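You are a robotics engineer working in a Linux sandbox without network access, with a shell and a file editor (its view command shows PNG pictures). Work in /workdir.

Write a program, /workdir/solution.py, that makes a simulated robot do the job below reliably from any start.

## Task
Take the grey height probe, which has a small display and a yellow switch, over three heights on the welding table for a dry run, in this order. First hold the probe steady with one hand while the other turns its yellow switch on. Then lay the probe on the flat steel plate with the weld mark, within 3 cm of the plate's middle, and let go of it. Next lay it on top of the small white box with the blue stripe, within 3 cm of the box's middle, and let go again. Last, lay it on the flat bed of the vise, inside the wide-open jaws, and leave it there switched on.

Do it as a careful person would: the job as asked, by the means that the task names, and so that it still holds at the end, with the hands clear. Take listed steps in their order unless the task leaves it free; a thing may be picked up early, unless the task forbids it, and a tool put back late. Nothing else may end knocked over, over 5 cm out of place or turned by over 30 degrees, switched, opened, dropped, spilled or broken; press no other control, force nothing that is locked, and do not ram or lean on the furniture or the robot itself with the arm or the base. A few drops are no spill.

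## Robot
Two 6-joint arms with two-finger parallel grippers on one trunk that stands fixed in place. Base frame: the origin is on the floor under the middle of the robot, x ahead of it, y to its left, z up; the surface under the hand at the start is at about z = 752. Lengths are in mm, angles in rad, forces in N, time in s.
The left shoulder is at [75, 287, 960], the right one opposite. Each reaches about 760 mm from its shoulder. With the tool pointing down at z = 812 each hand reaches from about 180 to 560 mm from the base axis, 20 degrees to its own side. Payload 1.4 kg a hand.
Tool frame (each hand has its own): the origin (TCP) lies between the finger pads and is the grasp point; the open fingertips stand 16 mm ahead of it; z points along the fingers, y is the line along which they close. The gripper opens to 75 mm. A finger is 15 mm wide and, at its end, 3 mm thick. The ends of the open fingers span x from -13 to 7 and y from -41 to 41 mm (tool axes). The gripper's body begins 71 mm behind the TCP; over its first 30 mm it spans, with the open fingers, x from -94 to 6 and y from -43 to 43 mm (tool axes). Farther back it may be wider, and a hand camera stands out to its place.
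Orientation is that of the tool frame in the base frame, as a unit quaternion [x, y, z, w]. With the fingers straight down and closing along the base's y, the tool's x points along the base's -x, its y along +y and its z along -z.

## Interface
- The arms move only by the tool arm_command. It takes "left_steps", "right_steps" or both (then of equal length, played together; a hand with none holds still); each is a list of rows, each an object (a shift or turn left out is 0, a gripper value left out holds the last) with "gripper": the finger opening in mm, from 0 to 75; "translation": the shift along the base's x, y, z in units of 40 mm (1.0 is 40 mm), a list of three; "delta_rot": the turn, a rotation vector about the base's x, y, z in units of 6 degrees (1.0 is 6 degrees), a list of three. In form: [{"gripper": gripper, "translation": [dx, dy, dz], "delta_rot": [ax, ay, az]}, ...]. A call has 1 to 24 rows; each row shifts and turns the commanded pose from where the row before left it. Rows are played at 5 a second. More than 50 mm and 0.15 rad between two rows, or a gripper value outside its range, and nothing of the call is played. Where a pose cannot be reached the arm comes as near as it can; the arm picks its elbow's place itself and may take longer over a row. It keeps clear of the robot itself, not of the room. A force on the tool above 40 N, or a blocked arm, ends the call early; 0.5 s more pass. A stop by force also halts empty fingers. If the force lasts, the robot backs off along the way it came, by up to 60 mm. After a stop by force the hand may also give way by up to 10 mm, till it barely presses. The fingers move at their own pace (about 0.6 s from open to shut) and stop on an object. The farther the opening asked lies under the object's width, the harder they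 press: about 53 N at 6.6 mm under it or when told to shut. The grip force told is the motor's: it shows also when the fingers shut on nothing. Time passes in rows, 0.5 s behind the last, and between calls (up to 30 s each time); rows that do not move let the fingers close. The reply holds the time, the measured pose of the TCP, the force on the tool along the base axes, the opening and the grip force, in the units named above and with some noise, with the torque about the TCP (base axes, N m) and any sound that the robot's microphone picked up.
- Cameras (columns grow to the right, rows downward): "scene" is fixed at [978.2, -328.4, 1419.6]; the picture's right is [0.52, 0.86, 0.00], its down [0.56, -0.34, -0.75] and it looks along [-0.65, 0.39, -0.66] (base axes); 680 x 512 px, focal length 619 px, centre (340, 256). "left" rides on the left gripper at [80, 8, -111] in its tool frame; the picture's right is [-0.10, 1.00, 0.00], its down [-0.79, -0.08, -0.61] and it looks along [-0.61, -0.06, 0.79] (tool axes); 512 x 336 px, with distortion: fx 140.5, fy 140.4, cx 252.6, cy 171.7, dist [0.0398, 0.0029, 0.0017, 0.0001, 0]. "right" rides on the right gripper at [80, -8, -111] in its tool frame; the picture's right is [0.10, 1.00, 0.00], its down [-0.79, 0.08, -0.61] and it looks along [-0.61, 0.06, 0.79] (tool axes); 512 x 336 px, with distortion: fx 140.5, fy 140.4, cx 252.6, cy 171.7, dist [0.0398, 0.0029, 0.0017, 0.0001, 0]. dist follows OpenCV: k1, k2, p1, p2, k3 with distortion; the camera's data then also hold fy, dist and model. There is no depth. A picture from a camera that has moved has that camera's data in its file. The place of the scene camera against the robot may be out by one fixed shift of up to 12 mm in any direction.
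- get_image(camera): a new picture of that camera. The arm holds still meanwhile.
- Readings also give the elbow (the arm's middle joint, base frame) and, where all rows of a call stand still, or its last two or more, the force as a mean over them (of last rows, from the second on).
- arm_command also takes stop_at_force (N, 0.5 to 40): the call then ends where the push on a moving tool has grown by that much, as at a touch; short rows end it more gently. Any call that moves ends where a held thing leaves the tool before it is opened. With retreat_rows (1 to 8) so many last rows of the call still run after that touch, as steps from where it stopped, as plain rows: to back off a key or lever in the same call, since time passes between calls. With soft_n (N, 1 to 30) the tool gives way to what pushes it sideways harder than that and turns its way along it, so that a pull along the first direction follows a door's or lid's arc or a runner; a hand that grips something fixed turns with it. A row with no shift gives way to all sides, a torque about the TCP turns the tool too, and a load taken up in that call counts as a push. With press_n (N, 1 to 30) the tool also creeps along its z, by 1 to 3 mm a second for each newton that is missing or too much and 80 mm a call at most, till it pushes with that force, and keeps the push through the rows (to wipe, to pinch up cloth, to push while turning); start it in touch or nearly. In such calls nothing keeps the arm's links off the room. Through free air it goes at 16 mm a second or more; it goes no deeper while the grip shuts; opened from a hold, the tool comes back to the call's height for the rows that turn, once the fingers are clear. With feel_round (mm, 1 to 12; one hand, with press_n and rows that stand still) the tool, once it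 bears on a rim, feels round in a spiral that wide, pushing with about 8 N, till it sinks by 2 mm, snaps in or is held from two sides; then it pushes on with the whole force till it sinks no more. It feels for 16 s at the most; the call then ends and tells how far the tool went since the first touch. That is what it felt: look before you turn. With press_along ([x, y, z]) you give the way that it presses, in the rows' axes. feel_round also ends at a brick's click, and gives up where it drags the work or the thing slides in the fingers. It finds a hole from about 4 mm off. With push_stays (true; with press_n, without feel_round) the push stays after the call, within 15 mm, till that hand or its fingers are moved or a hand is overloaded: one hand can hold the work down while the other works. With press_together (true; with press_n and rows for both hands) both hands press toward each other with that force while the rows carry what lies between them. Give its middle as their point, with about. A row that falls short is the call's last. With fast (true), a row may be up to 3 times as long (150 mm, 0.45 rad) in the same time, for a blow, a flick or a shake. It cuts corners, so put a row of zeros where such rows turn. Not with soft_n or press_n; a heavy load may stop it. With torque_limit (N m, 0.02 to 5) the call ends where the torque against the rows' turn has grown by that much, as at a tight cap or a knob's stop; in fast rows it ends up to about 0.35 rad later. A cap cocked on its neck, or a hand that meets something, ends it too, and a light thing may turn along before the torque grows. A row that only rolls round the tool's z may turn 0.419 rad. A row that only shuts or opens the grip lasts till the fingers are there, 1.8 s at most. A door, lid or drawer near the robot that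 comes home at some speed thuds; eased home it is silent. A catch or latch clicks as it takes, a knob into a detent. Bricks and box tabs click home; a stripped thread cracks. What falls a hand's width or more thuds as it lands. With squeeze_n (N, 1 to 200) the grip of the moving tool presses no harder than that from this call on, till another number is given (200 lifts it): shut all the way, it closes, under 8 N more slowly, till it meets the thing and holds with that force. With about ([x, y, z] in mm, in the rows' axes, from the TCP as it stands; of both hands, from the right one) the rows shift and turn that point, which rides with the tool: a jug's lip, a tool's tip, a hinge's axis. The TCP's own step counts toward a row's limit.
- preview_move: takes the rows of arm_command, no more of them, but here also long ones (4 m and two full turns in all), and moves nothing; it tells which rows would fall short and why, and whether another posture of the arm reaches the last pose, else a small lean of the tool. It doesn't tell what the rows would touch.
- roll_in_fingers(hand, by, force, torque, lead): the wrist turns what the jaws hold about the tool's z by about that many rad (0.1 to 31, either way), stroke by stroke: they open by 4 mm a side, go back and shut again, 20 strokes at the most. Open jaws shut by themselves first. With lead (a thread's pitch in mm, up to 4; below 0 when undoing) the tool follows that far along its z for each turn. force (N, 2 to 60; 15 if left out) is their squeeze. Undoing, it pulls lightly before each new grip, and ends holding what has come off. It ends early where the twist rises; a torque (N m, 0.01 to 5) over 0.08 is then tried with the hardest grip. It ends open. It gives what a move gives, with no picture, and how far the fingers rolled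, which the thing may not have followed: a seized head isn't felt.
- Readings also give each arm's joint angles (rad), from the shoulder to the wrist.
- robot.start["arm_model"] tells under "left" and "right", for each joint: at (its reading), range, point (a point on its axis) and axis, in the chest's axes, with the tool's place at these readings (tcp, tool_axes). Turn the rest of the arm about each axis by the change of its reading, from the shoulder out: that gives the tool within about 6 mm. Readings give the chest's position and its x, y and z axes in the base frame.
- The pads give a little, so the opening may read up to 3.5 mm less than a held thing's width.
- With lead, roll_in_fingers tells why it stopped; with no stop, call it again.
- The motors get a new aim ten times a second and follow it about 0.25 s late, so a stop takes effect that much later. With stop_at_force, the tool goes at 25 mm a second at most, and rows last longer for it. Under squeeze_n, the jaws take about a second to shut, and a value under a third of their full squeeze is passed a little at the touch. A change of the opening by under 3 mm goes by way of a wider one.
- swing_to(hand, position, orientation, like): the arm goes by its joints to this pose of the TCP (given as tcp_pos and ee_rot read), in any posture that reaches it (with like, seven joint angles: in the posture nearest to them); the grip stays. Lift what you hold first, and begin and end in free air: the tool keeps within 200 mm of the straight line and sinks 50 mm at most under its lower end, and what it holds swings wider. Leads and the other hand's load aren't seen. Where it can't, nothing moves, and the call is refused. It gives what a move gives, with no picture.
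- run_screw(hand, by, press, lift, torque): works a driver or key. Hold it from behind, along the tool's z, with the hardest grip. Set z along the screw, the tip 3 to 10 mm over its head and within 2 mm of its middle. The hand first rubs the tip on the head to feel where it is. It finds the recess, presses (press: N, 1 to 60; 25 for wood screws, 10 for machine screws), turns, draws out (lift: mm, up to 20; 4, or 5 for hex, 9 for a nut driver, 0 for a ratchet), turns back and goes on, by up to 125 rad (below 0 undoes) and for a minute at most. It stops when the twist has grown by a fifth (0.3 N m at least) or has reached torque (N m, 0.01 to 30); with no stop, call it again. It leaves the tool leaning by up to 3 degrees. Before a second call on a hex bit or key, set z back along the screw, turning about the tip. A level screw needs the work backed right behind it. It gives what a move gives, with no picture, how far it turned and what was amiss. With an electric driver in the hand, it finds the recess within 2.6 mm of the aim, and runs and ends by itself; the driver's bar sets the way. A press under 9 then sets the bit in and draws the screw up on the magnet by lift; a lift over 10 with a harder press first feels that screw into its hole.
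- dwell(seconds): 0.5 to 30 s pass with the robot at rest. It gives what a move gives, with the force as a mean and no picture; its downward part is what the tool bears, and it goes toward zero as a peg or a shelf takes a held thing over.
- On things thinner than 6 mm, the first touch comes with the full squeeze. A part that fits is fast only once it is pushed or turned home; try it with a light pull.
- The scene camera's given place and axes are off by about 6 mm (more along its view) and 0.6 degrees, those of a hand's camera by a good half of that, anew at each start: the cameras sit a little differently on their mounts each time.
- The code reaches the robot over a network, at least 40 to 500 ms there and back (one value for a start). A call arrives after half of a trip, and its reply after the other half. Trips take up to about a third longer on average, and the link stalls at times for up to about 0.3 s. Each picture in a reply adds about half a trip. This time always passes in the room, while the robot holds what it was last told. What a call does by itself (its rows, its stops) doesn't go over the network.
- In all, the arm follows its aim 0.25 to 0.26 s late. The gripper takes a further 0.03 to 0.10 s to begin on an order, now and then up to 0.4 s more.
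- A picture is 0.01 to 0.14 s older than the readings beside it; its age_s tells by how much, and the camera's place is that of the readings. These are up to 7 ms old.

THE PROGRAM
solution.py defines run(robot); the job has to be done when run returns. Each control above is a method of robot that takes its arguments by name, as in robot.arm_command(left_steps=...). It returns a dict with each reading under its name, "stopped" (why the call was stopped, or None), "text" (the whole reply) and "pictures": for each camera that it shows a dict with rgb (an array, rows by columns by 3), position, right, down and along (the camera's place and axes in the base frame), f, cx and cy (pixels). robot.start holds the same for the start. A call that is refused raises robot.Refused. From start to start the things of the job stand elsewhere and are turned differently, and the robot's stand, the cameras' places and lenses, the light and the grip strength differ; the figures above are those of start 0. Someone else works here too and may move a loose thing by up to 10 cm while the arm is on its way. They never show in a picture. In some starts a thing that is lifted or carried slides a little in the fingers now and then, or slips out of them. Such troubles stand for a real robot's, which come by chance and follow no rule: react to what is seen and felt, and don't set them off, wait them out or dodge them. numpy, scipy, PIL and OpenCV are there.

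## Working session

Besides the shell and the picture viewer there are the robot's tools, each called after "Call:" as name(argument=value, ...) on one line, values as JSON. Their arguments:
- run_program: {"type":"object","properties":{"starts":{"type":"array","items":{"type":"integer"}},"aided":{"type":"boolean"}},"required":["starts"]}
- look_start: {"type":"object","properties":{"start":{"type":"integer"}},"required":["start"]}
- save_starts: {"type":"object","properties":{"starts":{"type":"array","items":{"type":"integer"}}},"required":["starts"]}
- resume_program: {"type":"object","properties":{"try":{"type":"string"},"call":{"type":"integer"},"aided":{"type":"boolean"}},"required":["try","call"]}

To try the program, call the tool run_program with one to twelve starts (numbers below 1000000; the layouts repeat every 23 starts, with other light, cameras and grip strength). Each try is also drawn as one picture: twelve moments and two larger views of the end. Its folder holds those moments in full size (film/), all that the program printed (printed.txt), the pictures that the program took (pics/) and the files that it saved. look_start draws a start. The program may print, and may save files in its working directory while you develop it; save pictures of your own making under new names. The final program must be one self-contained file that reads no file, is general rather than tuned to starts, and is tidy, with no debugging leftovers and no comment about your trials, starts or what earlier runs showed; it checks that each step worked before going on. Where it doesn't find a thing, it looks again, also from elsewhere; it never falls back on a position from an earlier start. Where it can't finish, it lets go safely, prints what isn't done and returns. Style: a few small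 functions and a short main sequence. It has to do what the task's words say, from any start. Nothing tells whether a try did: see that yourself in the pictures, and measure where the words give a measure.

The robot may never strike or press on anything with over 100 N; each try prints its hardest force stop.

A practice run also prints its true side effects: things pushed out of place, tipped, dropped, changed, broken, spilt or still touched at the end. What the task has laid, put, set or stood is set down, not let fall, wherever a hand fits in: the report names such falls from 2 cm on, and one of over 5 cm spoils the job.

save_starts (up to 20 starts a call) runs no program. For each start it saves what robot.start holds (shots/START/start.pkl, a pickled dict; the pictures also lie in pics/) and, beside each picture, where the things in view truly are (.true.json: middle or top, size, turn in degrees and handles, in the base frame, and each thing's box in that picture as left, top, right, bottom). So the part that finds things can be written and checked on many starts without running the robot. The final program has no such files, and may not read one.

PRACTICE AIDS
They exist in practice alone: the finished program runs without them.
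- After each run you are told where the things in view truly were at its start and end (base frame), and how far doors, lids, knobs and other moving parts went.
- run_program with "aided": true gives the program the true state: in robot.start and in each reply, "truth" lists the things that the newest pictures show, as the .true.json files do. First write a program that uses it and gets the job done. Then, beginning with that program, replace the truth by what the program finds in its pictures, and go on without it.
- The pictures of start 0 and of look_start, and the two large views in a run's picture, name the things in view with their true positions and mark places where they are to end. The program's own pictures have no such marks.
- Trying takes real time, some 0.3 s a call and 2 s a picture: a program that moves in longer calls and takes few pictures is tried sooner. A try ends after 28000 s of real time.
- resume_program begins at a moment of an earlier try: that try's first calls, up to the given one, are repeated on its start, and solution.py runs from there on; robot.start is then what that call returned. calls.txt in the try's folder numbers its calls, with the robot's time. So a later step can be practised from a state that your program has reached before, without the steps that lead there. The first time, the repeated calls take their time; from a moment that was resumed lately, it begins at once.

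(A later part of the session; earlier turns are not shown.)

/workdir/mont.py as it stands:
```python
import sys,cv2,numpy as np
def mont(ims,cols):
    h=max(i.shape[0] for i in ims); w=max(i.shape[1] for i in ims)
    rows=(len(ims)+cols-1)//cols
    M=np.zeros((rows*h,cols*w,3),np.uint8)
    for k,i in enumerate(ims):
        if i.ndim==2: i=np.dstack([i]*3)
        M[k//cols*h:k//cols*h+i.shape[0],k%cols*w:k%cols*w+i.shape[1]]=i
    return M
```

View /workdir/tmp/a.png

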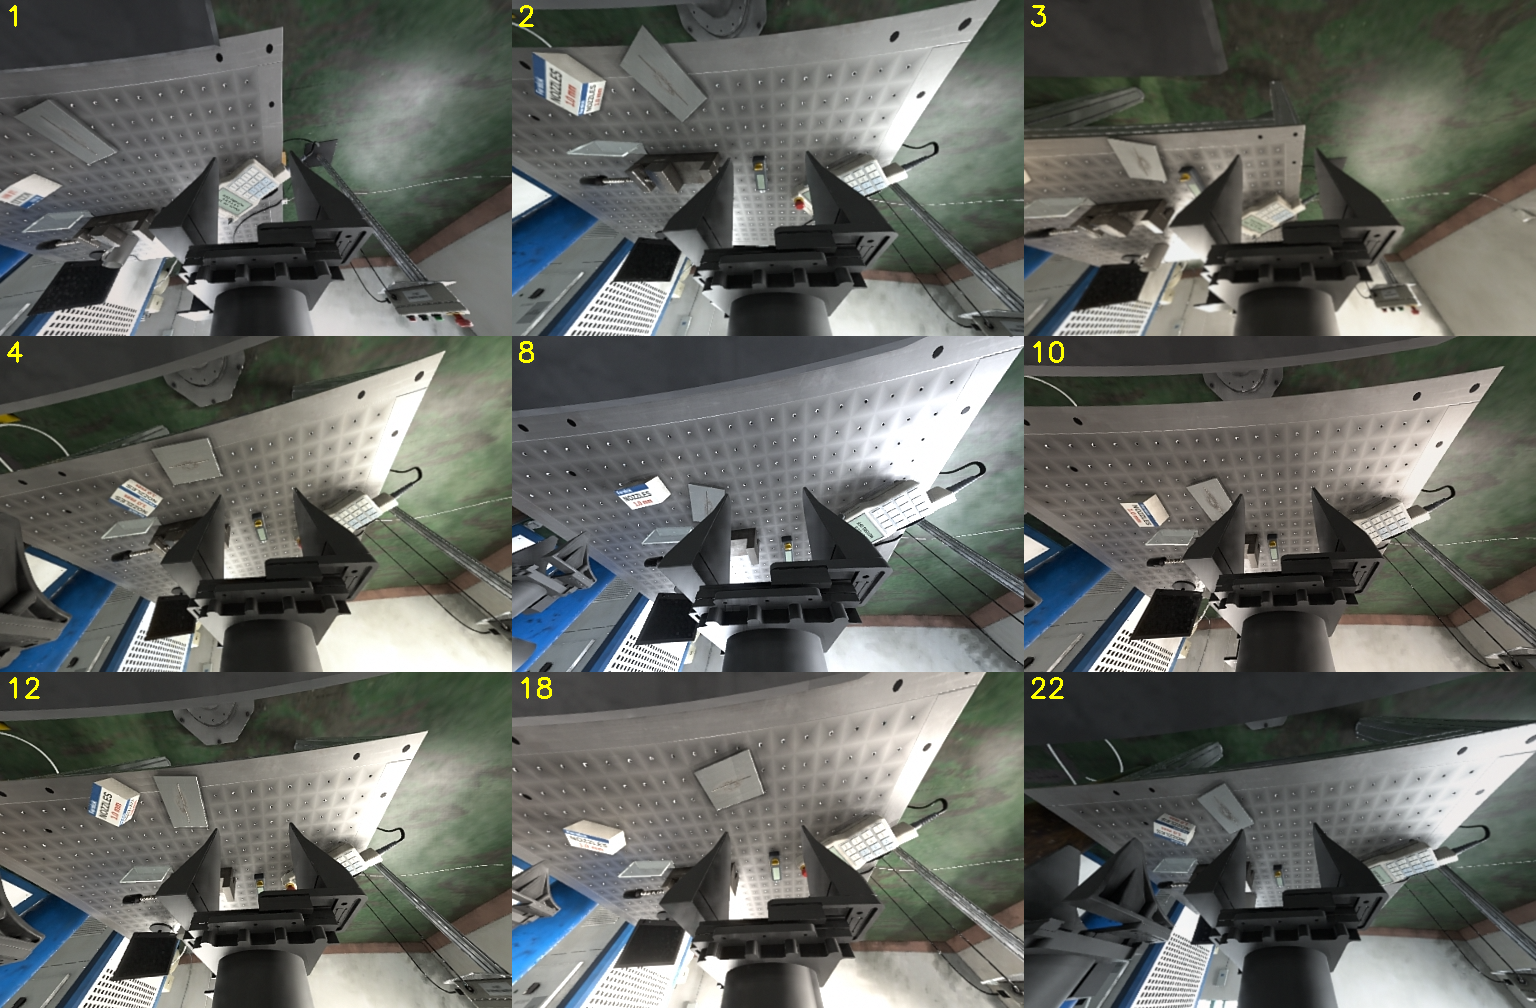

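```bash
cd /workdir; cat > lib.py <<'E'
import numpy as np, cv2, json, pickle
from scipy.spatial.transform import Rotation as Rot
from scipy.optimize import least_squares
np.set_printoptions(precision=2,suppress=True,linewidth=200)
def load(s): return pickle.load(open(f'/workdir/shots/{s}/start.pkl','rb'))
def truth(s):
    T={}
    for c in ['left','right','scene']:
        for t in json.load(open(f'/workdir/shots/{s}/pics/000_{c}.true.json'))['things']:
            T[t['name']]=t
    return T
def rv(v): return cv2.Rodrigues(np.asarray(v,float))[0]
def Rz(a): return rv([0,0,a])
def Ry(a): return rv([0,a,0])
def Rx(a): return rv([a,0,0])
DOWN=np.diag([-1.,1,-1])
def tool(yaw,tilt): return Rz(yaw)@Ry(-tilt)@DOWN
class Arm:
    def __init__(s,start,hand):
        m=start['arm_model'][hand]; k=[0,1,3,4,5,6]
        s.at=np.array(m['at'])[k]; s.rng=np.array(m['range'])[k]
        s.pt=np.array(m['point'])[k]+start['chest position']; s.ax=np.array(m['axis'])[k]
        s.ax/=np.linalg.norm(s.ax,axis=1)[:,None]
        s.tcp=np.array(m['tcp'])+start['chest position']; s.R=np.array(m['tool_axes']).T
    def fk(s,q):
        R=np.eye(3); t=np.zeros(3); P=[];A=[];F=[]
        for i in range(6):
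            P.append(R@s.pt[i]+t); A.append(R@s.ax[i])
            r=rv(s.ax[i]*(q[i]-s.at[i]))
            t=t+R@(s.pt[i]-r@s.pt[i]); R=R@r; F.append((R,t))
        return R@s.tcp+t,R@s.R,np.array(P),np.array(A)
    def ik(s,p,R,q=None):
        q=s.at.copy() if q is None else q.copy()
        for it in range(60):
            pp,RR,P,A=s.fk(q)
            e=np.r_[p-pp,200*cv2.Rodrigues(R@RR.T)[0].ravel()]
            if np.linalg.norm(e)<0.3: break
            J=np.vstack([np.cross(A,pp-P).T,200*A.T])
            d=np.linalg.solve(J.T@J+100*np.eye(6),J.T@e)
            q=np.clip(q+d*min(1,0.4/np.abs(d).max()),s.rng[:,0],s.rng[:,1])
        return q,np.linalg.norm(e)
E
python3 -c "
from lib import *
d=load(0)
for h in ['left','right']:
    a=Arm(d,h); print(a.R, Rot.from_quat(d[h+'_ee_rot']).as_matrix())
    p,R,P,A=a.fk(a.at); print((P-p)@R, np.linalg.norm(np.diff(P,axis=0),axis=1))
L=Arm(d,'left');Rr=Arm(d,'right')
def tilts(a,p,yaw):
    ok=[]
    for t in range(-20,75,5):
        q,e=a.ik(np.array(p,float),tool(yaw,np.radians(t)))
        if e<1: ok.append(t)
    return (min(ok),max(ok)) if ok else None
for s in range(23):
    T=truth(s); o=f'{s} '
    p=np.array(T['laser height probe']['centre'])+[0,0,5]
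    o+=f'probe {p[:2]} L{tilts(L,p,0)} R{tilts(Rr,p,0)}'
    for n,dz in [('weld test plate',26),('nozzle box',45)]:
        p=np.array(T[n]['centre'])+[0,0,dz]
        o+=f' | {n[-5:]} {p[:2]} L{tilts(L,p,np.arctan2(p[1]-300,p[0]-60))} R{tilts(Rr,p,np.arctan2(p[1]+300,p[0]-60))}'
    p=np.array(T['vise bed']['top'])+[0,0,20]
    o+=f' | bed {p[:2]} L{tilts(L,p,0)} R{tilts(Rr,p,0)}'
    print(o)
"
```

```text
[[-1.    0.    0.02]
 [ 0.    1.   -0.01]
 [-0.02 -0.01 -1.  ]] [[-1.    0.    0.02]
 [ 0.    1.   -0.01]
 [-0.02 -0.01 -1.  ]]
[[ 198.84  201.65  102.01]
 [ 182.8   188.33   61.53]
 [ 146.95  159.27 -198.39]
 [ -44.13    0.09 -240.29]
 [ -74.33  -25.29 -166.37]
 [ -44.06   -0.07 -131.07]] [ 45.53 263.97 252.22  83.79  52.91]
[[-1.   -0.   -0.  ]
 [-0.    1.    0.01]
 [ 0.    0.01 -1.  ]] [[-1.   -0.   -0.  ]
 [-0.    1.    0.01]
 [ 0.    0.01 -1.  ]]
[[ 190.22 -193.76  105.89]
 [ 174.85 -180.82   65.01]
 [ 148.54 -156.96 -196.55]
 [ -43.66    0.42 -240.26]
 [ -74.64   24.94 -166.32]
 [ -44.04   -0.05 -130.96]] [ 45.55 263.95 252.23  83.84  53.02]
0 probe [642.  39.] L(40, 70) R(55, 70) | plate [363.  63.] L(-20, 70) R(0, 70) | e box [ 341. -147.] L(15, 70) R(-20, 65) | bed [645. -75.] L(60, 70) R(40, 70)
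1 probe [679.  80.] L(45, 70) RNone | plate [287.  16.] L(-20, 65) R(-20, 70) | e box [ 425. -220.] L(40, 70) R(-20, 70) | bed [649. -41.] L(55, 70) R(45, 70)
2 probe [542. 196.] L(5, 70) RNone | plate [262.  10.] L(-20, 65) R(-20, 65) | e box [ 261. -184.] L(10, 70) R(-20, 45) | bed [492.   9.] L(10, 70) R(15, 70)
3 probe [486. 226.] L(-10, 70) RNone | plate [380. 114.] L(-20, 65) R(10, 70) | e box [ 372. -217.] L(30, 70) R(-20, 65) | bed [603.   9.] L(35, 70) R(40, 70)
4 probe [615. 135.] L(25, 70) RNone | plate [318.   0.] L(-20, 70) R(-20, 70) | e box [ 377. -184.] L(25, 70) R(-20, 70) | bed [550. -41.] L(35, 70) R(20, 70)
5 probe [470. 141.] L(-10, 70) R(35, 70) | plate [268.  82.] L(-20, 60) R(-10, 70) | e box [ 242. -193.] L(15, 70) R(-20, 40) | bed [526.   9.] L(20, 70) R(20, 70)
6 probe [504.  49.] L(5, 70) R(20, 70) | plate [321.  14.] L(-20, 70) R(-15, 70) | e box [ 355. -292.] L(45, 70) R(-20, 60) | bed [ 545. -158.] L(60, 70) R(10, 70)
7 probe [438. 216.] L(-20, 70) R(60, 70) | plate [287. -52.] L(-15, 70) R(-20, 65) | e box [ 396. -264.] L(45, 70) R(-20, 70) | bed [595. -31.] L(40, 70) R(30, 70)
8 probe [680. 229.] L(35, 70) RNone | plate [425. -12.] L(0, 70) R(-5, 70) | e box [ 347. -157.] L(15, 70) R(-20, 65) | bed [592.  59.] L(25, 70) R(45, 70)
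9 probe [506. 221.] L(-5, 70) RNone | plate [351.  70.] L(-20, 65) R(0, 70) | e box [ 406. -104.] L(15, 70) R(-15, 70) | bed [595.  53.] L(30, 70) R(45, 70)
10 probe [691. 129.] L(45, 70) RNone | plate [449. -43.] L(10, 70) R(-5, 70) | e box [ 458. -248.] L(50, 70) R(-15, 70) | bed [658.   9.] L(50, 70) R(50, 70)
11 probe [589.  99.] L(20, 70) R(55, 70) | plate [ 366. -223.] L(30, 70) R(-20, 60) | e box [ 517. -226.] L(55, 70) R(0, 70) | bed [ 645. -143.] LNone R(30, 70)
12 probe [724. 162.] L(50, 70) RNone | plate [336. -18.] L(-15, 70) R(-20, 70) | e box [ 311. -174.] L(15, 70) R(-20, 55) | bed [645.   0.] L(50, 70) R(50, 70)
13 probe [637. 131.] L(30, 70) RNone | plate [312.  37.] L(-20, 65) R(-15, 70) | e box [ 397. -179.] L(25, 70) R(-20, 70) | bed [652.   9.] L(50, 70) R(50, 70)
14 probe [546. 186.] L(5, 70) R(70, 70) | plate [330. 112.] L(-20, 60) R(5, 70) | e box [ 321. -178.] L(15, 70) R(-20, 60) | bed [595.  -2.] L(35, 70) R(35, 70)
15 probe [601. 183.] L(15, 70) RNone | plate [380.  40.] L(-15, 70) R(-5, 70) | e box [ 533. -128.] L(40, 70) R(5, 70) | bed [745.   9.] LNone RNone
16 probe [382.  87.] L(-20, 70) R(0, 70) | plate [264. -59.] L(-15, 70) R(-20, 60) | e box [ 375. -214.] L(30, 70) R(-20, 65) | bed [556. -41.] L(35, 70) R(20, 70)
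17 probe [516. -39.] L(25, 70) R(10, 70) | plate [ 348. -195.] L(20, 70) R(-20, 60) | e box [ 436. -416.] LNone R(-15, 70) | bed [ 645. -182.] LNone R(30, 70)
18 probe [607. 276.] L(15, 70) RNone | plate [292. 186.] L(-20, 45) R(15, 70) | e box [ 397. -232.] L(35, 70) R(-20, 70) | bed [617.  59.] L(35, 70) R(50, 70)
19 probe [569. 151.] L(10, 70) R(65, 70) | plate [370. 122.] L(-20, 65) R(10, 70) | e box [ 369. -248.] L(35, 70) R(-20, 65) | bed [645.  44.] L(40, 70) R(55, 70)
20 probe [698. 180.] L(40, 70) RNone | plate [431. -19.] L(0, 70) R(-5, 70) | e box [ 460. -222.] L(45, 70) R(-15, 70) | bed [645. -39.] L(55, 70) R(40, 70)
21 probe [486. -20.] L(10, 70) R(5, 70) | plate [ 263. -260.] L(25, 70) R(-20, 35) | e box [ 421. -354.] L(70, 70) R(-20, 70) | bed [ 595. -210.] LNone R(15, 70)
22 probe [704.  37.] L(55, 70) RNone | plate [356. -83.] L(0, 70) R(-20, 65) | e box [ 397. -268.] L(45, 70) R(-20, 70) | bed [ 645. -139.] LNone R(30, 70)
```

```bash
cd /workdir; cat > exp_common.py <<'E'
import numpy as np, cv2, pickle
from scipy.spatial.transform import Rotation as Rot
np.set_printoptions(precision=1,suppress=True,linewidth=200)
def rv(v): return cv2.Rodrigues(np.asarray(v,float))[0]
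def lg(R): return Rot.from_matrix(R).as_rotvec()
def tool(yaw,tilt): return rv([0,0,yaw])@rv([0,-tilt,0])@np.diag([-1.,1,-1])
LOG=[]
class H:
    def __init__(s,robot,h):
        s.r=robot;s.h=h;s.last=robot.start
        s.cp,s.cR=s.pose()
    def pose(s): return np.array(s.last[s.h+'_tcp_pos']),Rot.from_quat(s.last[s.h+'_ee_rot']).as_matrix()
    def go(s,p,R,g=None,step=30,tag='',hold=0,**kw):
        d=np.asarray(p,float)-s.cp; w=lg(R@s.cR.T)
        n=int(np.ceil(max(np.linalg.norm(d)/step,np.linalg.norm(w)/0.12,1)))
        row={'translation':list(d/n/40),'delta_rot':list(w/n/np.radians(6))}
        if g is not None: row['gripper']=g
        rows=[row]*n+[{}]*hold
        while rows:
            s.last=s.r.arm_command(**{s.h+'_steps':rows[:24]},**kw); rows=rows[24:]
        s.cp=np.asarray(p,float);s.cR=R
        s.rep(tag)
    def rep(s,tag=''):
        pp,RR=s.pose()
        print(tag,s.h,'t',s.last['time'],'cmd',s.cp,'err',pp-s.cp,np.degrees(lg(RR@s.cR.T)),'F',s.last[s.h+'_force'],'op',s.last[s.h+'_opening'],s.last[s.h+'_finger_force'],s.last['stopped'],list(s.last['pictures']))
    def pic(s,c=None,tag=''):
        r=s.r.get_image(camera=c or s.h); LOG.append((tag,c or s.h,r,s.last)); return r
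def save(): pickle.dump(LOG,open('log.pkl','wb'))
E
cat exp_common.py > solution.py; cat >> solution.py <<'E'
def run(robot):
    L=H(robot,'left'); R=H(robot,'right')
    rad=np.radians
    L.go([400,200,950],tool(0,0),tag='a'); print(L.last['text']); r=L.pic(); print(r['text'], r.keys())
    for k in range(3): L.go(L.cp,L.cR,tag='still')
    L.last=robot.dwell(seconds=2); L.rep('dwell')
    for p,y,t in [([400,200,880],0,0),([400,200,830],0,0),([400,200,880],0,0),([450,200,880],0,0),([400,200,880],0,0),([400,150,880],0,0),([400,200,880],0,0),([400,200,880],0,30),([400,200,880],0,0),([400,200,880],-40,0),([400,200,880],0,0),([610,135,900],0,35),([610,135,860],0,35),([610,135,830],0,35),([610,135,900],0,35),([350,100,880],-30,10)]:
        L.go(p,tool(rad(y),rad(t)),tag=f'{y} {t}'); L.pic()
    L.pic('scene')
    L.go(L.cp,L.cR,g=0,hold=4); L.pic()
    L.go(L.cp,L.cR,g=30,hold=4); L.pic()
    L.go([300,300,950],tool(0,0),g=75)
    for p,y,t in [([350,-50,950],0,0),([350,-50,880],0,0),([350,-50,880],40,0),([350,-50,880],80,0),([550,-41,920],0,25),([550,-41,880],0,25)]:
        R.go(p,tool(rad(y),rad(t)),tag=f'{y} {t}'); R.pic()
    R.pic('scene')
    save()
E
```

```text
(no output)
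```

Call:
run_program(starts=[4], aided=true)

```text
start 4: the program ran to its end; ended at 50 s after 57 calls; force stops 0; side effects: none; picture: runs/003_start4/film.png
truly, at the start (base frame, mm): laser height probe middle [615.0, 135.0, 767.0], turned 0.0 degrees; probe switch middle [560.0, 135.0, 789.0], turned to -0.0 degrees (shut 0.0, open 60.0); weld test plate middle [318.0, 0.0, 758.0], turned 87.0 degrees; nozzle box middle [377.0, -184.0, 777.0], turned -153.0 degrees; vise bed top [550.0, -41.0, 802.0], turned -90.0 degrees; vise jaw middle [550.0, -135.0, 822.0], slid to 30.0 (shut -70.0, open 36.0); clear spatter guard middle [477.0, -269.0, 787.0], turned -96.0 degrees; machine vise middle [550.0, -99.0, 798.0], turned -90.0 degrees; pendant enabling button middle [605.0, 295.0, 796.0], slid to -0.0 (shut 0.0, open 3.0); vise screw middle [550.0, -313.0, 821.0], turned to 2700.0 degrees (shut 0.0, open 360.0); RUN key middle [588.0, 384.0, 812.0], slid to -0.0 (shut 0.0, open 2.0); HOLD key middle [571.0, 406.0, 812.0], slid to -0.0 (shut 0.0, open 2.0); pendant stop button middle [660.0, 271.0, 836.0], slid to 0.0 (shut 0.0, open 6.0); GAS key middle [553.0, 429.0, 812.0], slid to -0.0 (shut 0.0, open 2.0); CLEAR key middle [536.0, 451.0, 812.0], slid to -0.0 (shut 0.0, open 2.0); SPEED key middle [611.0, 402.0, 812.0], slid to -0.0 (shut 0.0, open 2.0)
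truly, at the end (base frame, mm): laser height probe middle [615.0, 135.0, 767.0], turned 0.0 degrees; probe switch middle [560.0, 135.0, 789.0], turned to -0.0 degrees (shut 0.0, open 60.0); weld test plate middle [318.0, 0.0, 758.0], turned 87.0 degrees; nozzle box middle [377.0, -184.0, 777.0], turned -153.0 degrees; vise bed top [550.0, -41.0, 802.0], turned -90.0 degrees; machine vise middle [550.0, -99.0, 798.0], turned -90.0 degrees; vise jaw middle [550.0, -135.0, 822.0], slid to 30.0 (shut -70.0, open 36.0); clear spatter guard middle [477.0, -269.0, 787.0], turned -96.0 degrees; vise screw middle [550.0, -313.0, 821.0], turned to 2700.0 degrees (shut 0.0, open 360.0); GAS key middle [553.0, 429.0, 812.0], slid to -0.0 (shut 0.0, open 2.0); HOLD key middle [571.0, 406.0, 812.0], slid to -0.0 (shut 0.0, open 2.0); RUN key middle [588.0, 384.0, 812.0], slid to -0.0 (shut 0.0, open 2.0); pendant enabling button middle [605.0, 295.0, 796.0], slid to -0.0 (shut 0.0, open 3.0); pendant stop button middle [660.0, 271.0, 836.0], slid to 0.0 (shut 0.0, open 6.0); SPEED key middle [611.0, 402.0, 812.0], slid to -0.0 (shut 0.0, open 2.0); RESET key middle [634.0, 420.0, 812.0], slid to -0.0 (shut 0.0, open 2.0)
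truly, parts that move: probe switch turns from 0 (shut) to 60 (open) degrees: -0 at the start, -0 to -0 on the way, -0 at the end; vise jaw slides from -70 (shut) to 36 (open) mm: 30 at the start, 30 to 30 on the way, 30 at the end; pendant enabling button slides from 0 (shut) to 3 (open) mm: -0 at the start, -0 to -0 on the way, -0 at the end; vise screw turns from 0 (shut) to 360 (open) degrees: 2700 at the start, 2700 to 2700 on the way, 2700 at the end; RUN key slides from 0 (shut) to 2 (open) mm: -0 at the start, -0 to -0 on the way, -0 at the end; HOLD key slides from 0 (shut) to 2 (open) mm: -0 at the start, -0 to -0 on the way, -0 at the end; pendant stop button slides from 0 (shut) to 6 (open) mm: 0 at the start, 0 to 0 on the way, 0 at the end; GAS key slides from 0 (shut) to 2 (open) mm: -0 at the start, -0 to -0 on the way, -0 at the end
11.5 cmd [450. 200. 880.] err [-2.5 -0.9  1.6] [ 0.3 -0.6  0. ] F [-8.6, 1.7, -1.3] op 74.7 0.0 None []
0 0 left t 12.7 cmd [400. 200. 880.] err [ 1.2  3.  -3.2] [ 0.3  0.3 -0.2] F [8.1, -2.4, 0.4] op 74.7 0.1 None []
0 0 left t 13.9 cmd [400. 150. 880.] err [-0.5  2.   3.2] [ 0.1 -0.5 -0.2] F [-6.0, 2.9, -1.2] op 74.7 0.2 None []
0 0 left t 15.0 cmd [400. 200. 880.] err [ 0.3 -0.3 -3.2] [0.6 0.8 0. ] F [3.0, -1.0, -0.6] op 74.7 0.2 None []
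0 30 left t 16.8 cmd [400. 200. 880.] err [ 0.2 -0.6 -1.9] [-0.2  0.6 -0.2] F [4.2, -0.7, 0.0] op 74.7 0.1 None []
0 0 left t 18.6 cmd [400. 200. 880.] err [-1.7 -0.4  1.7] [ 0.1 -0.5  0. ] F [-7.3, 2.2, -0.6] op 74.7 0.2 None []
-40 0 left t 20.6 cmd [400. 200. 880.] err [ 0.3  1.1 -1.1] [0.2 0.2 0.5] F [7.4, -2.2, -0.1] op 74.7 0.1 None []
0 0 left t 22.5 cmd [400. 200. 880.] err [-0.5 -1.   0.4] [ 0.1  0.  -0.5] F [2.3, -2.3, 0.6] op 74.7 0.0 None []
0 35 left t 25.1 cmd [610. 135. 900.] err [-0.2  2.2  3.3] [-0.6 -0.4 -0.1] F [7.0, -2.9, 1.6] op 74.7 0.1 None []
0 35 left t 26.5 cmd [610. 135. 860.] err [1.8 0.6 8.6] [-0.7 -0.7 -0.1] F [-7.8, 4.3, 0.6] op 74.7 0.0 None []
0 35 left t 27.4 cmd [610. 135. 830.] err [1.1 0.8 8.7] [-0.6 -0.5 -0.1] F [2.8, 0.4, 1.4] op 74.7 0.1 None []
0 35 left t 28.8 cmd [610. 135. 900.] err [ -1.1   2.2 -12.1] [ 0.1  1.2 -0.1] F [-8.3, 2.8, -2.9] op 74.7 0.1 None []
-30 10 left t 31.4 cmd [350. 100. 880.] err [ 2.6  1.3 -2.2] [ 0.3 -0.2  0.5] F [3.8, -3.0, 0.1] op 74.7 0.1 None []
 left t 33.7 cmd [350. 100. 880.] err [ 0.8  1.6 -2.4] [0.4 0.2 0.4] F [1.5, 0.0, -1.7] op 0.0 40.4 None []
 left t 35.7 cmd [350. 100. 880.] err [ 0.7  1.5 -2.4] [0.2 0.2 0.2] F [0.6, -1.0, -1.1] op 29.9 0.1 None []
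 left t 38.1 cmd [300. 300. 950.] err [-2.2 -1.2 -5. ] [0.1 0.8 0. ] F [0.8, -1.6, -2.1] op 74.7 0.1 None []
0 0 right t 39.7 cmd [350. -50. 950.] err [-1.3  0.4  3. ] [ 0.  -0.3  0. ] F [-9.0, -7.1, -3.7] op 75.1 0.1 None []
0 0 right t 41.1 cmd [350. -50. 880.] err [2.8 1.5 6.4] [ 0.3 -0.7 -0.1] F [-0.3, 1.2, 1.7] op 75.1 0.0 None []
40 0 right t 43.1 cmd [350. -50. 880.] err [ 0.7 -1.3  2. ] [ 0.2 -0.5 -0.6] F [4.3, 2.5, 1.0] op 75.1 0.1 None []
80 0 right t 45.1 cmd [350. -50. 880.] err [-0.6 -1.1 -4.1] [-0.7  0.6 -0.7] F [4.6, 4.6, -0.3] op 75.1 0.0 None []
0 25 right t 48.5 cmd [550. -41. 920.] err [-2.7  4.9  9.3] [ 0.7 -1.1  2. ] F [-3.3, -1.6, -0.5] op 75.1 0.1 None []
0 25 right t 49.8 cmd [550. -41. 880.] err [ -8.6  -0.3 -14.4] [-1.3  2.4  2. ] F [13.7, 8.0, 0.2] op 75.1 0.1 None []
```

```bash
cd /workdir; ls runs/003_start4 runs/003_start4/pics | head -30; head -45 runs/003_start4/printed.txt | cut -c1-220; head -20 runs/003_start4/calls.txt | cut -c1-200
python3 -c "
from mont import *
import pickle
L=pickle.load(open('runs/003_start4/log.pkl','rb'))
ims=[]
for k in [0,2,8,12,13,14,16,18,19,21,23,25]:
    t,c,r,_=L[k]
    i=r['pictures'][c]['rgb'][:,:,::-1].copy(); cv2.putText(i,str(k),(5,25),0,0.9,(0,255,255),2); ims.append(i)
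cv2.imwrite(f'tmp/a.png',mont(ims,4))
print(L[0][2]['truth'])
" | cut -c1-400
```

```text
runs/003_start4:
calls.txt
film
film.png
log.pkl
pics
printed.txt
solution.py

runs/003_start4/pics:
000_left.json
000_left.png
000_right.json
000_right.png
000_scene.json
000_scene.png
002_left.json
002_left.png
009_left.json
009_left.png
011_left.json
011_left.png
013_left.json
013_left.png
015_left.json
015_left.png
018_left.json
018_left.png
020_left.json
020_left.png
a left t 1.6 cmd [400. 200. 950.] err [-2.9 -1.7  0.9] [ 0.3 -0.3 -0.2] F [-7.3, 1.0, -2.7] op 74.7 0.1 None []
time: 1.6
left_tcp_pos: [397.1, 198.3, 950.9]
left_ee_rot: [0.002, 1.0, 0.003, 0.003]
left_force: [-7.3, 1.0, -2.7]
left_wrist_torque: [0.06, 0.02, -0.04]
left_opening: 74.7
left_finger_force: 0.1
left_joint angles: [0.264, 0.476, 0.0, 1.346, 1.314, 1.576, 0.26]
left_elbow: [197.4, 262.6, 1194.9]
right_tcp_pos: [254.5, -101.7, 1026.0]
right_ee_rot: [0.0, 1.0, 0.002, 0.005]
right_force: [-0.2, 0.8, 0.0]
right_wrist_torque: [0.0, -0.01, -0.04]
right_opening: 75.1
right_finger_force: 0.2
right_joint angles: [0.695, 0.152, 0.0, 1.477, 1.503, 1.574, 0.695]
right_elbow: [105.2, -260.1, 1220.0]
left joints allow a turn about the tool's z of: [2.443, -1.745]
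chest position: [0.1, 0.1, 960.1]
chest axes: [[1.0, 0.0, 0.0], [0.0, 1.0, 0.0], [0.0, 0.0, 1.0]]
taken dict_keys(['stopped', 'text', 'taken', 'truth', 'pictures'])
still left t 2.6 cmd [400. 200. 950.] err [-2.8 -1.5  0.9] [ 0.3 -0.3 -0.2] F [-5.0, 1.2, -1.7] op 74.7 0.0 None []
still left t 3.4 cmd [400. 200. 950.] err [-2.7 -1.5  0.9] [ 0.3 -0.3 -0.2] F [-5.0, 0.9, -1.5] op 74.7 0.0 None []
still left t 4.2 cmd [400. 200. 950.] err [-2.7 -1.5  1. ] [ 0.3 -0.3 -0.2] F [-4.1, 1.2, -0.8] op 74.7 0.0 None []
dwell left t 6.8 cmd [400. 200. 950.] err [-2.6 -1.5  1. ] [ 0.3 -0.3 -0.2] F [-5.8, 0.3, -1.9] op 74.7 0.1 None []
0 0 left t 8.0 cmd [400. 200. 880.] err [ 3.1 -1.6  6.1] [ 0.2 -0.9 -0.1] F [0.8, 0.1, 2.8] op 74.7 0.1 None []
0 0 left t 9.2 cmd [400. 200. 830.] err [ 3.4 -1.5  3.8] [ 0.2 -0.8 -0.2] F [4.0, -0.6, 0.7] op 74.7 0.2 None []
0 0 left t 10.4 cmd [400. 200. 880.] err [-3.9  0.6 -4.9] [ 0.5  0.5 -0.1] F [0.0, -0.4, -1.6] op 74.7 0.0 None []
0 0 left t 11.5 cmd [450. 200. 880.] err [-2.5 -0.9  1.6] [ 0.3 -0.6  0. ] F [-8.6, 1.7, -1.3] op 74.7 0.0 None []
0 0 left t 12.7 cmd [400. 200. 880.] err [ 1.2  3.  -3.2] [ 0.3  0.3 -0.2] F [8.1, -2.4, 0.4] op 74.7 0.1 None []
0 0 left t 13.9 cmd [400. 150. 880.] err [-0.5  2.   3.2] [ 0.1 -0.5 -0.2] F [-6.0, 2.9, -1.2] op 74.7 0.2 None []
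0 0 left t 15.0 cmd [400. 200. 880.] err [ 0.3 -0.3 -3.2] [0.6 0.8 0. ] F [3.0, -1.0, -0.6] op 74.7 0.2 None []
0 30 left t 16.8 cmd [400. 200. 880.] err [ 0.2 -0.6 -1.9] [-0.2  0.6 -0.2] F [4.2, -0.7, 0.0] op 74.7 0.1 None []
0 0 left t 18.6 cmd [400. 200. 880.] err [-1.7 -0.4  1.7] [ 0.1 -0.5  0. ] F [-7.3, 2.2, -0.6] op 74.7 0.2 None []
-40 0 left t 20.6 cmd [400. 200. 880.] err [ 0.3  1.1 -1.1] [0.2 0.2 0.5] F [7.4, -2.2, -0.1] op 74.7 0.1 None []
0 0 left t 22.5 cmd [400. 200. 880.] err [-0.5 -1.   0.4] [ 0.1  0.  -0.5] F [2.3, -2.3, 0.6] op 74.7 0.0 None []
0 35 left t 25.1 cmd [610. 135. 900.] err [-0.2  2.2  3.3] [-0.6 -0.4 -0.1] F [7.0, -2.9, 1.6] op 74.7 0.1 None []
0 35 left t 26.5 cmd [610. 135. 860.] err [1.8 0.6 8.6] [-0.7 -0.7 -0.1] F [-7.8, 4.3, 0.6] op 74.7 0.0 None []
0 35 left t 27.4 cmd [610. 135. 830.] err [1.1 0.8 8.7] [-0.6 -0.5 -0.1] F [2.8, 0.4, 1.4] op 74.7 0.1 None []
0 35 left t 28.8 cmd [610. 135. 900.] err [ -1.1   2.2 -12.1] [ 0.1  1.2 -0.1] F [-8.3, 2.8, -2.9] op 74.7 0.1 None []
-30 10 left t 31.4 cmd [350. 100. 880.] err [ 2.6  1.3 -2.2] [ 0.3 -0.2  0.5] F [3.8, -3.0, 0.1] op 74.7 0.1 None []
 left t 33.7 cmd [350. 100. 880.] err [ 0.8  1.6 -2.4] [0.4 0.2 0.4] F [1.5, 0.0, -1.7] op 0.0 40.4 None []
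 left t 35.7 cmd [350. 100. 880.] err [ 0.7  1.5 -2.4] [0.2 0.2 0.2] F [0.6, -1.0, -1.1] op 29.9 0.1 None []
 left t 38.1 cmd [300. 300. 950.] err [-2.2 -1.2 -5. ] [0.1 0.8 0. ] F [0.8, -1.6, -2.1] op 74.7 0.1 None []
1 1.6 s arm_command
2 1.7 s get_image
3 2.6 s arm_command
4 3.4 s arm_command
5 4.2 s arm_command
6 6.8 s dwell
7 8.0 s arm_command
8 8.1 s get_image
9 9.2 s arm_command
10 9.3 s get_image
11 10.4 s arm_command
12 10.5 s get_image
13 11.5 s arm_command
14 11.6 s get_image
15 12.7 s arm_command
16 12.8 s get_image
17 13.9 s arm_command
18 14.0 s get_image
19 15.0 s arm_command
20 15.1 s get_image
[{'name': 'laser height probe', 'centre': [615.0, 135.0, 767.0], 'size': [151.0, 40.0, 30.0], 'yaw': 0.0, 'tilt': 0, 'foot_top_z': [752.0, 782.0]}, {'name': 'probe switch', 'centre': [560.0, 135.0, 789.0], 'handles': [[560.0, 135.0, 795.0]], 'moves': 'turns', 'axis': [0.0, 0.0, -1.0], 'pivot': [560.0, 135.0, 782.0], 'now': -0.0, 'shut_open': [0.0, 60.0]}, {'name': 'weld test plate', 'centre': [318
```

View /workdir/tmp/a.png

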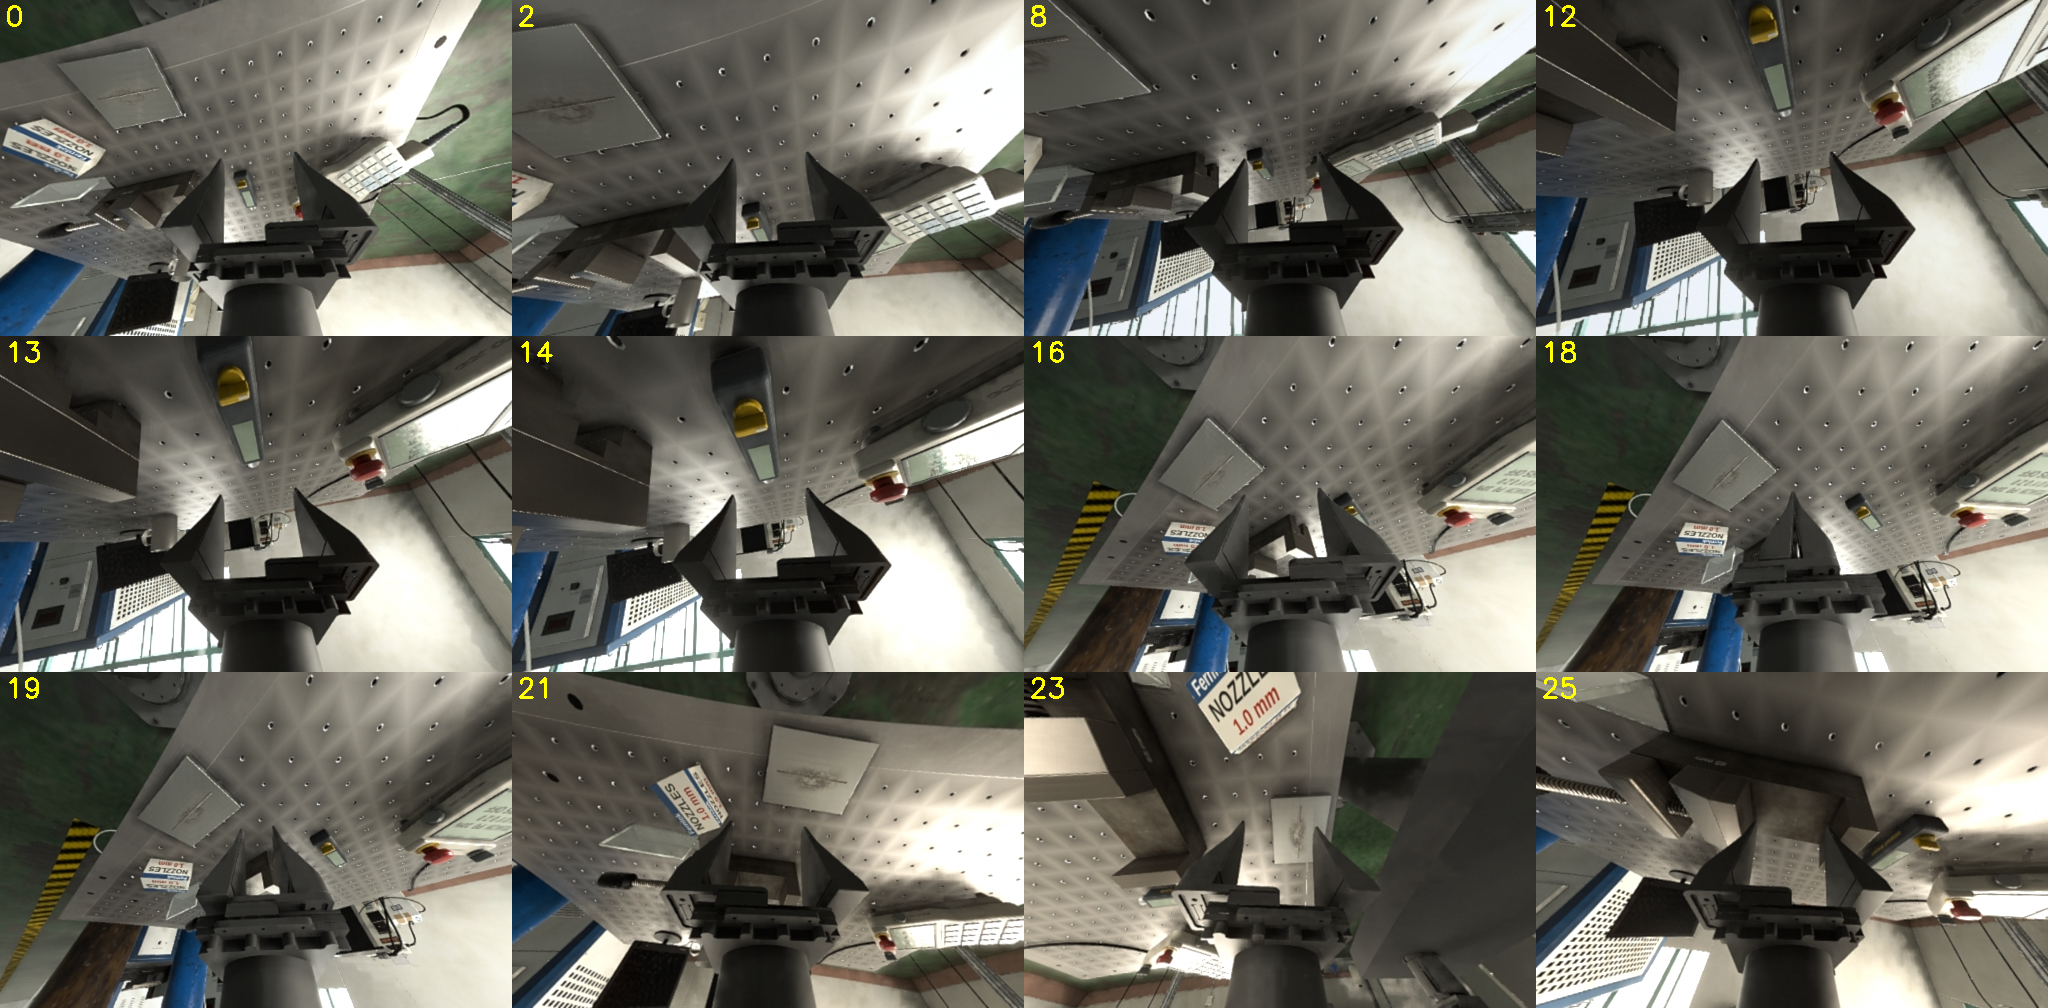

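```bash
cd /workdir; cat >> lib.py <<'E'
class Cam:
    def __init__(s,p):
        s.rgb=p['rgb']; s.p=np.array(p['position'],float)
        u,_,vt=np.linalg.svd(np.array([p['right'],p['down'],p['along']],float).T); s.R=u@vt
        s.f=np.array([p['f'],p.get('fy',p['f'])]); s.c=np.array([p['cx'],p['cy']]); s.d=np.array(p.get('dist',np.zeros(5)),float)
    def proj(s,P):
        q=(np.asarray(P,float)-s.p)@s.R
        z=np.maximum(q[...,2],1e-3); x=np.clip(q[...,0]/z,-4,4); y=np.clip(q[...,1]/z,-4,4)
        r=x*x+y*y; k1,k2,p1,p2,_=s.d; g=1+k1*r+k2*r*r
        uv=np.stack([x*g+2*p1*x*y+p2*(r+2*x*x),y*g+p1*(r+2*y*y)+2*p2*x*y],-1)*s.f+s.c-0.5
        uv[q[...,2]<1]=-999
        return uv
    def ray(s,uv):
        K=np.array([[s.f[0],0,s.c[0]-.5],[0,s.f[1],s.c[1]-.5],[0,0,1]])
        n=cv2.undistortPointsIter(np.asarray(uv,float).reshape(-1,1,2),K,s.d,None,None,(3,30,1e-8)).reshape(-1,2)
        return np.c_[n,np.ones(len(n))]@s.R.T
    def onz(s,uv,z):
        r=s.ray(uv); return s.p+r*((z-s.p[2])/r[:,2])[:,None]
    def top(s,z,x0,x1,y0,y1,res=1.):
        X,Y=np.meshgrid(np.arange(x0,x1,res),np.arange(y0,y1,res),indexing='ij')
        uv=s.proj(np.stack([X,Y,np.full_like(X,z)],-1)).astype(np.float32)
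        return cv2.remap(s.rgb,uv[...,0],uv[...,1],cv2.INTER_CUBIC)
E
python3 -c "
from lib import *; from mont import *
L=pickle.load(open('runs/003_start4/log.pkl','rb'))
ims=[]
for c in [Cam(load(4)['pictures']['scene'])]+[Cam(L[k][2]['pictures'][L[k][1]]) for k in [0,2,8,21,25]]:
    i=c.top(752,200,800,-300,350)[:,:,::-1].copy()
    for x in range(0,600,50):
        for y in range(0,650,50): cv2.circle(i,(y,x),1,(0,0,255),-1)
    ims.append(i)
cv2.imwrite('tmp/a.png',mont(ims,3))
"
```

```text
(no output)
```

View /workdir/tmp/a.png

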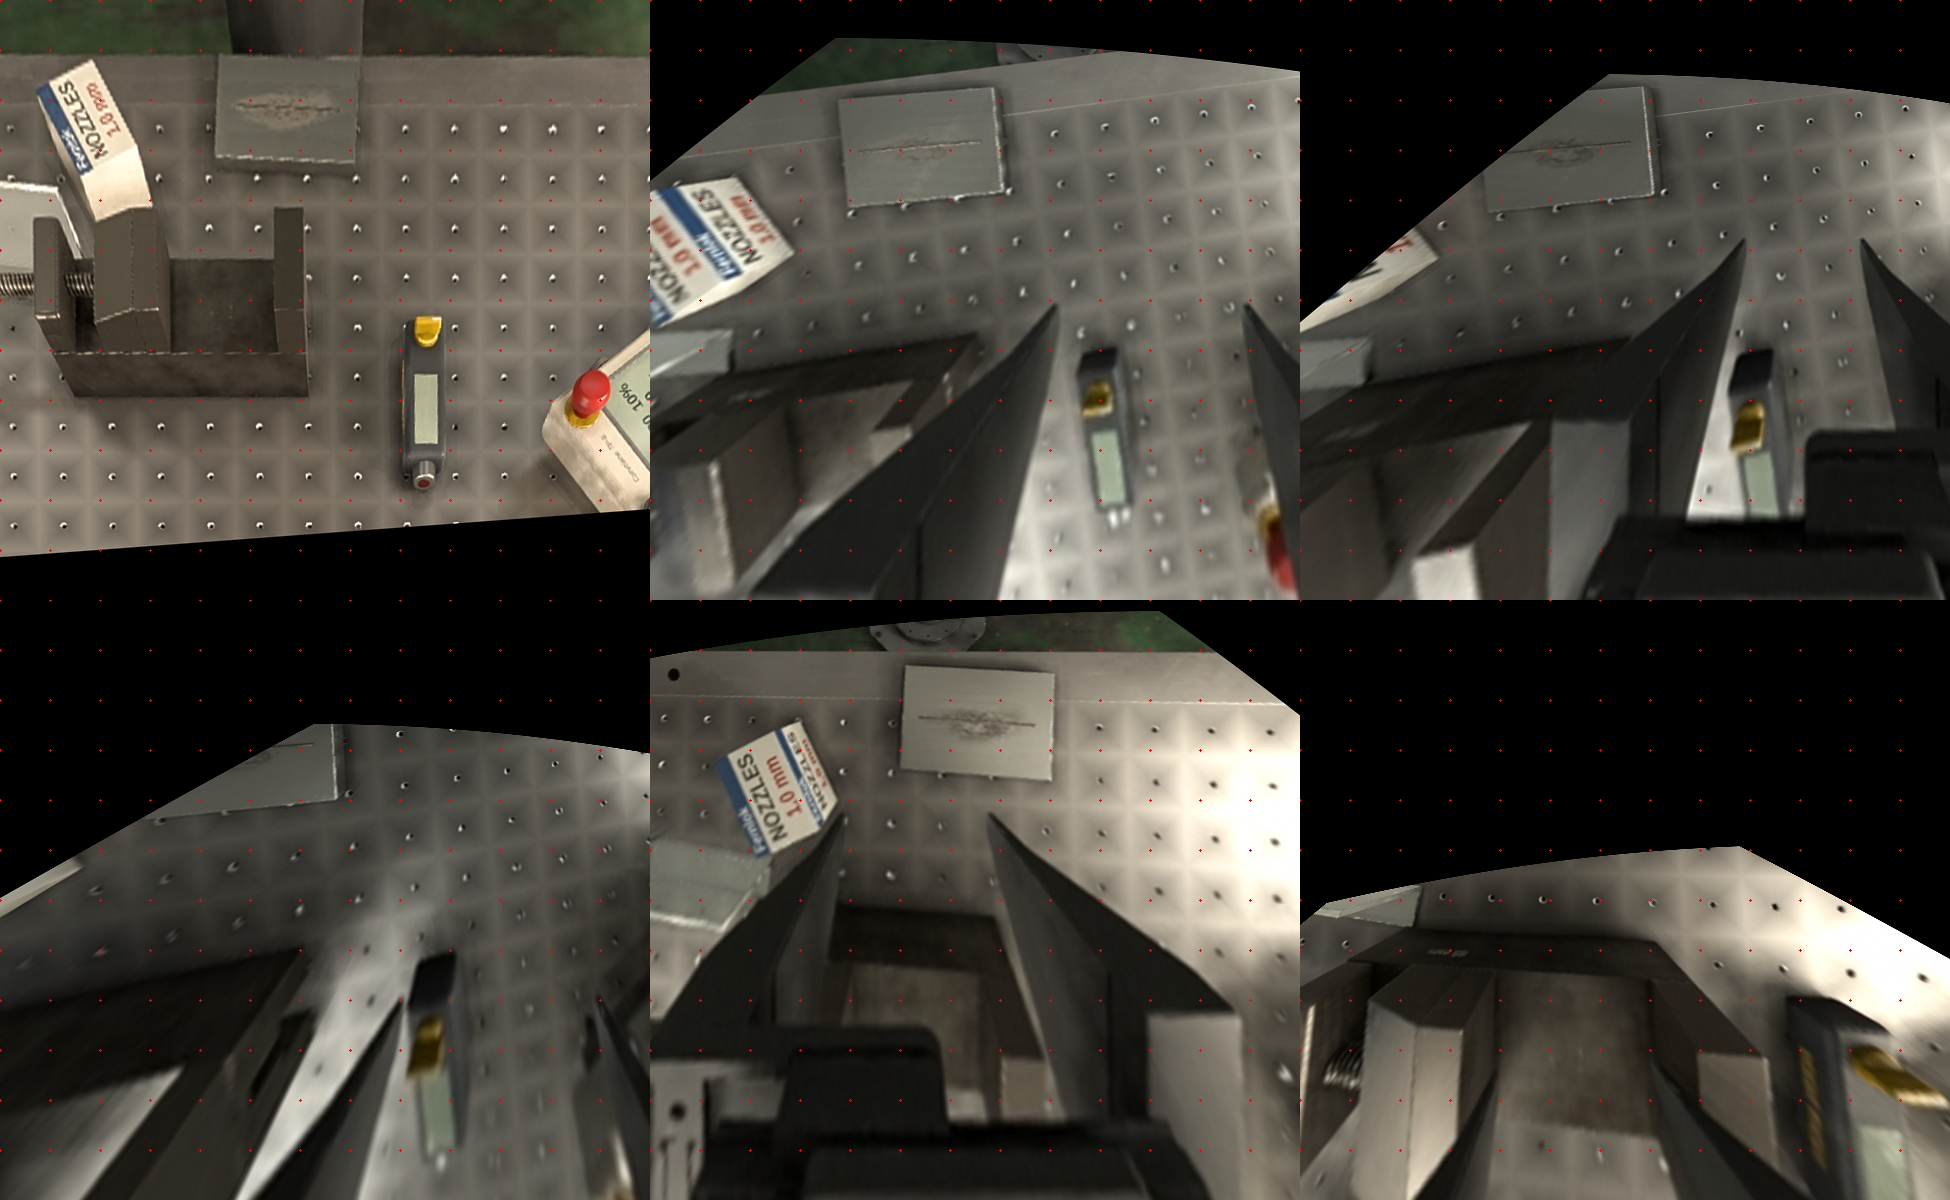

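```bash
cd /workdir; python3 -c "
from lib import *; from mont import *
L=pickle.load(open('runs/003_start4/log.pkl','rb'))
ims=[]
for c,x,y in [(Cam(load(4)['pictures']['scene']),310,80),(Cam(load(9)['pictures']['scene']),560,60),(Cam(load(18)['pictures']['scene']),350,-100),(Cam(load(20)['pictures']['scene']),330,60)]+[(Cam(L[k][2]['pictures'][L[k][1]]),x,y) for k,x,y in [(0,310,80),(2,310,80),(8,330,80),(21,310,80)]]:
    ims.append(c.top(752,x,x+160,y,y+160,0.4)[:,:,::-1].copy())
cv2.imwrite('tmp/a.png',mont(ims,4))
"
```

```text
(no output)
```

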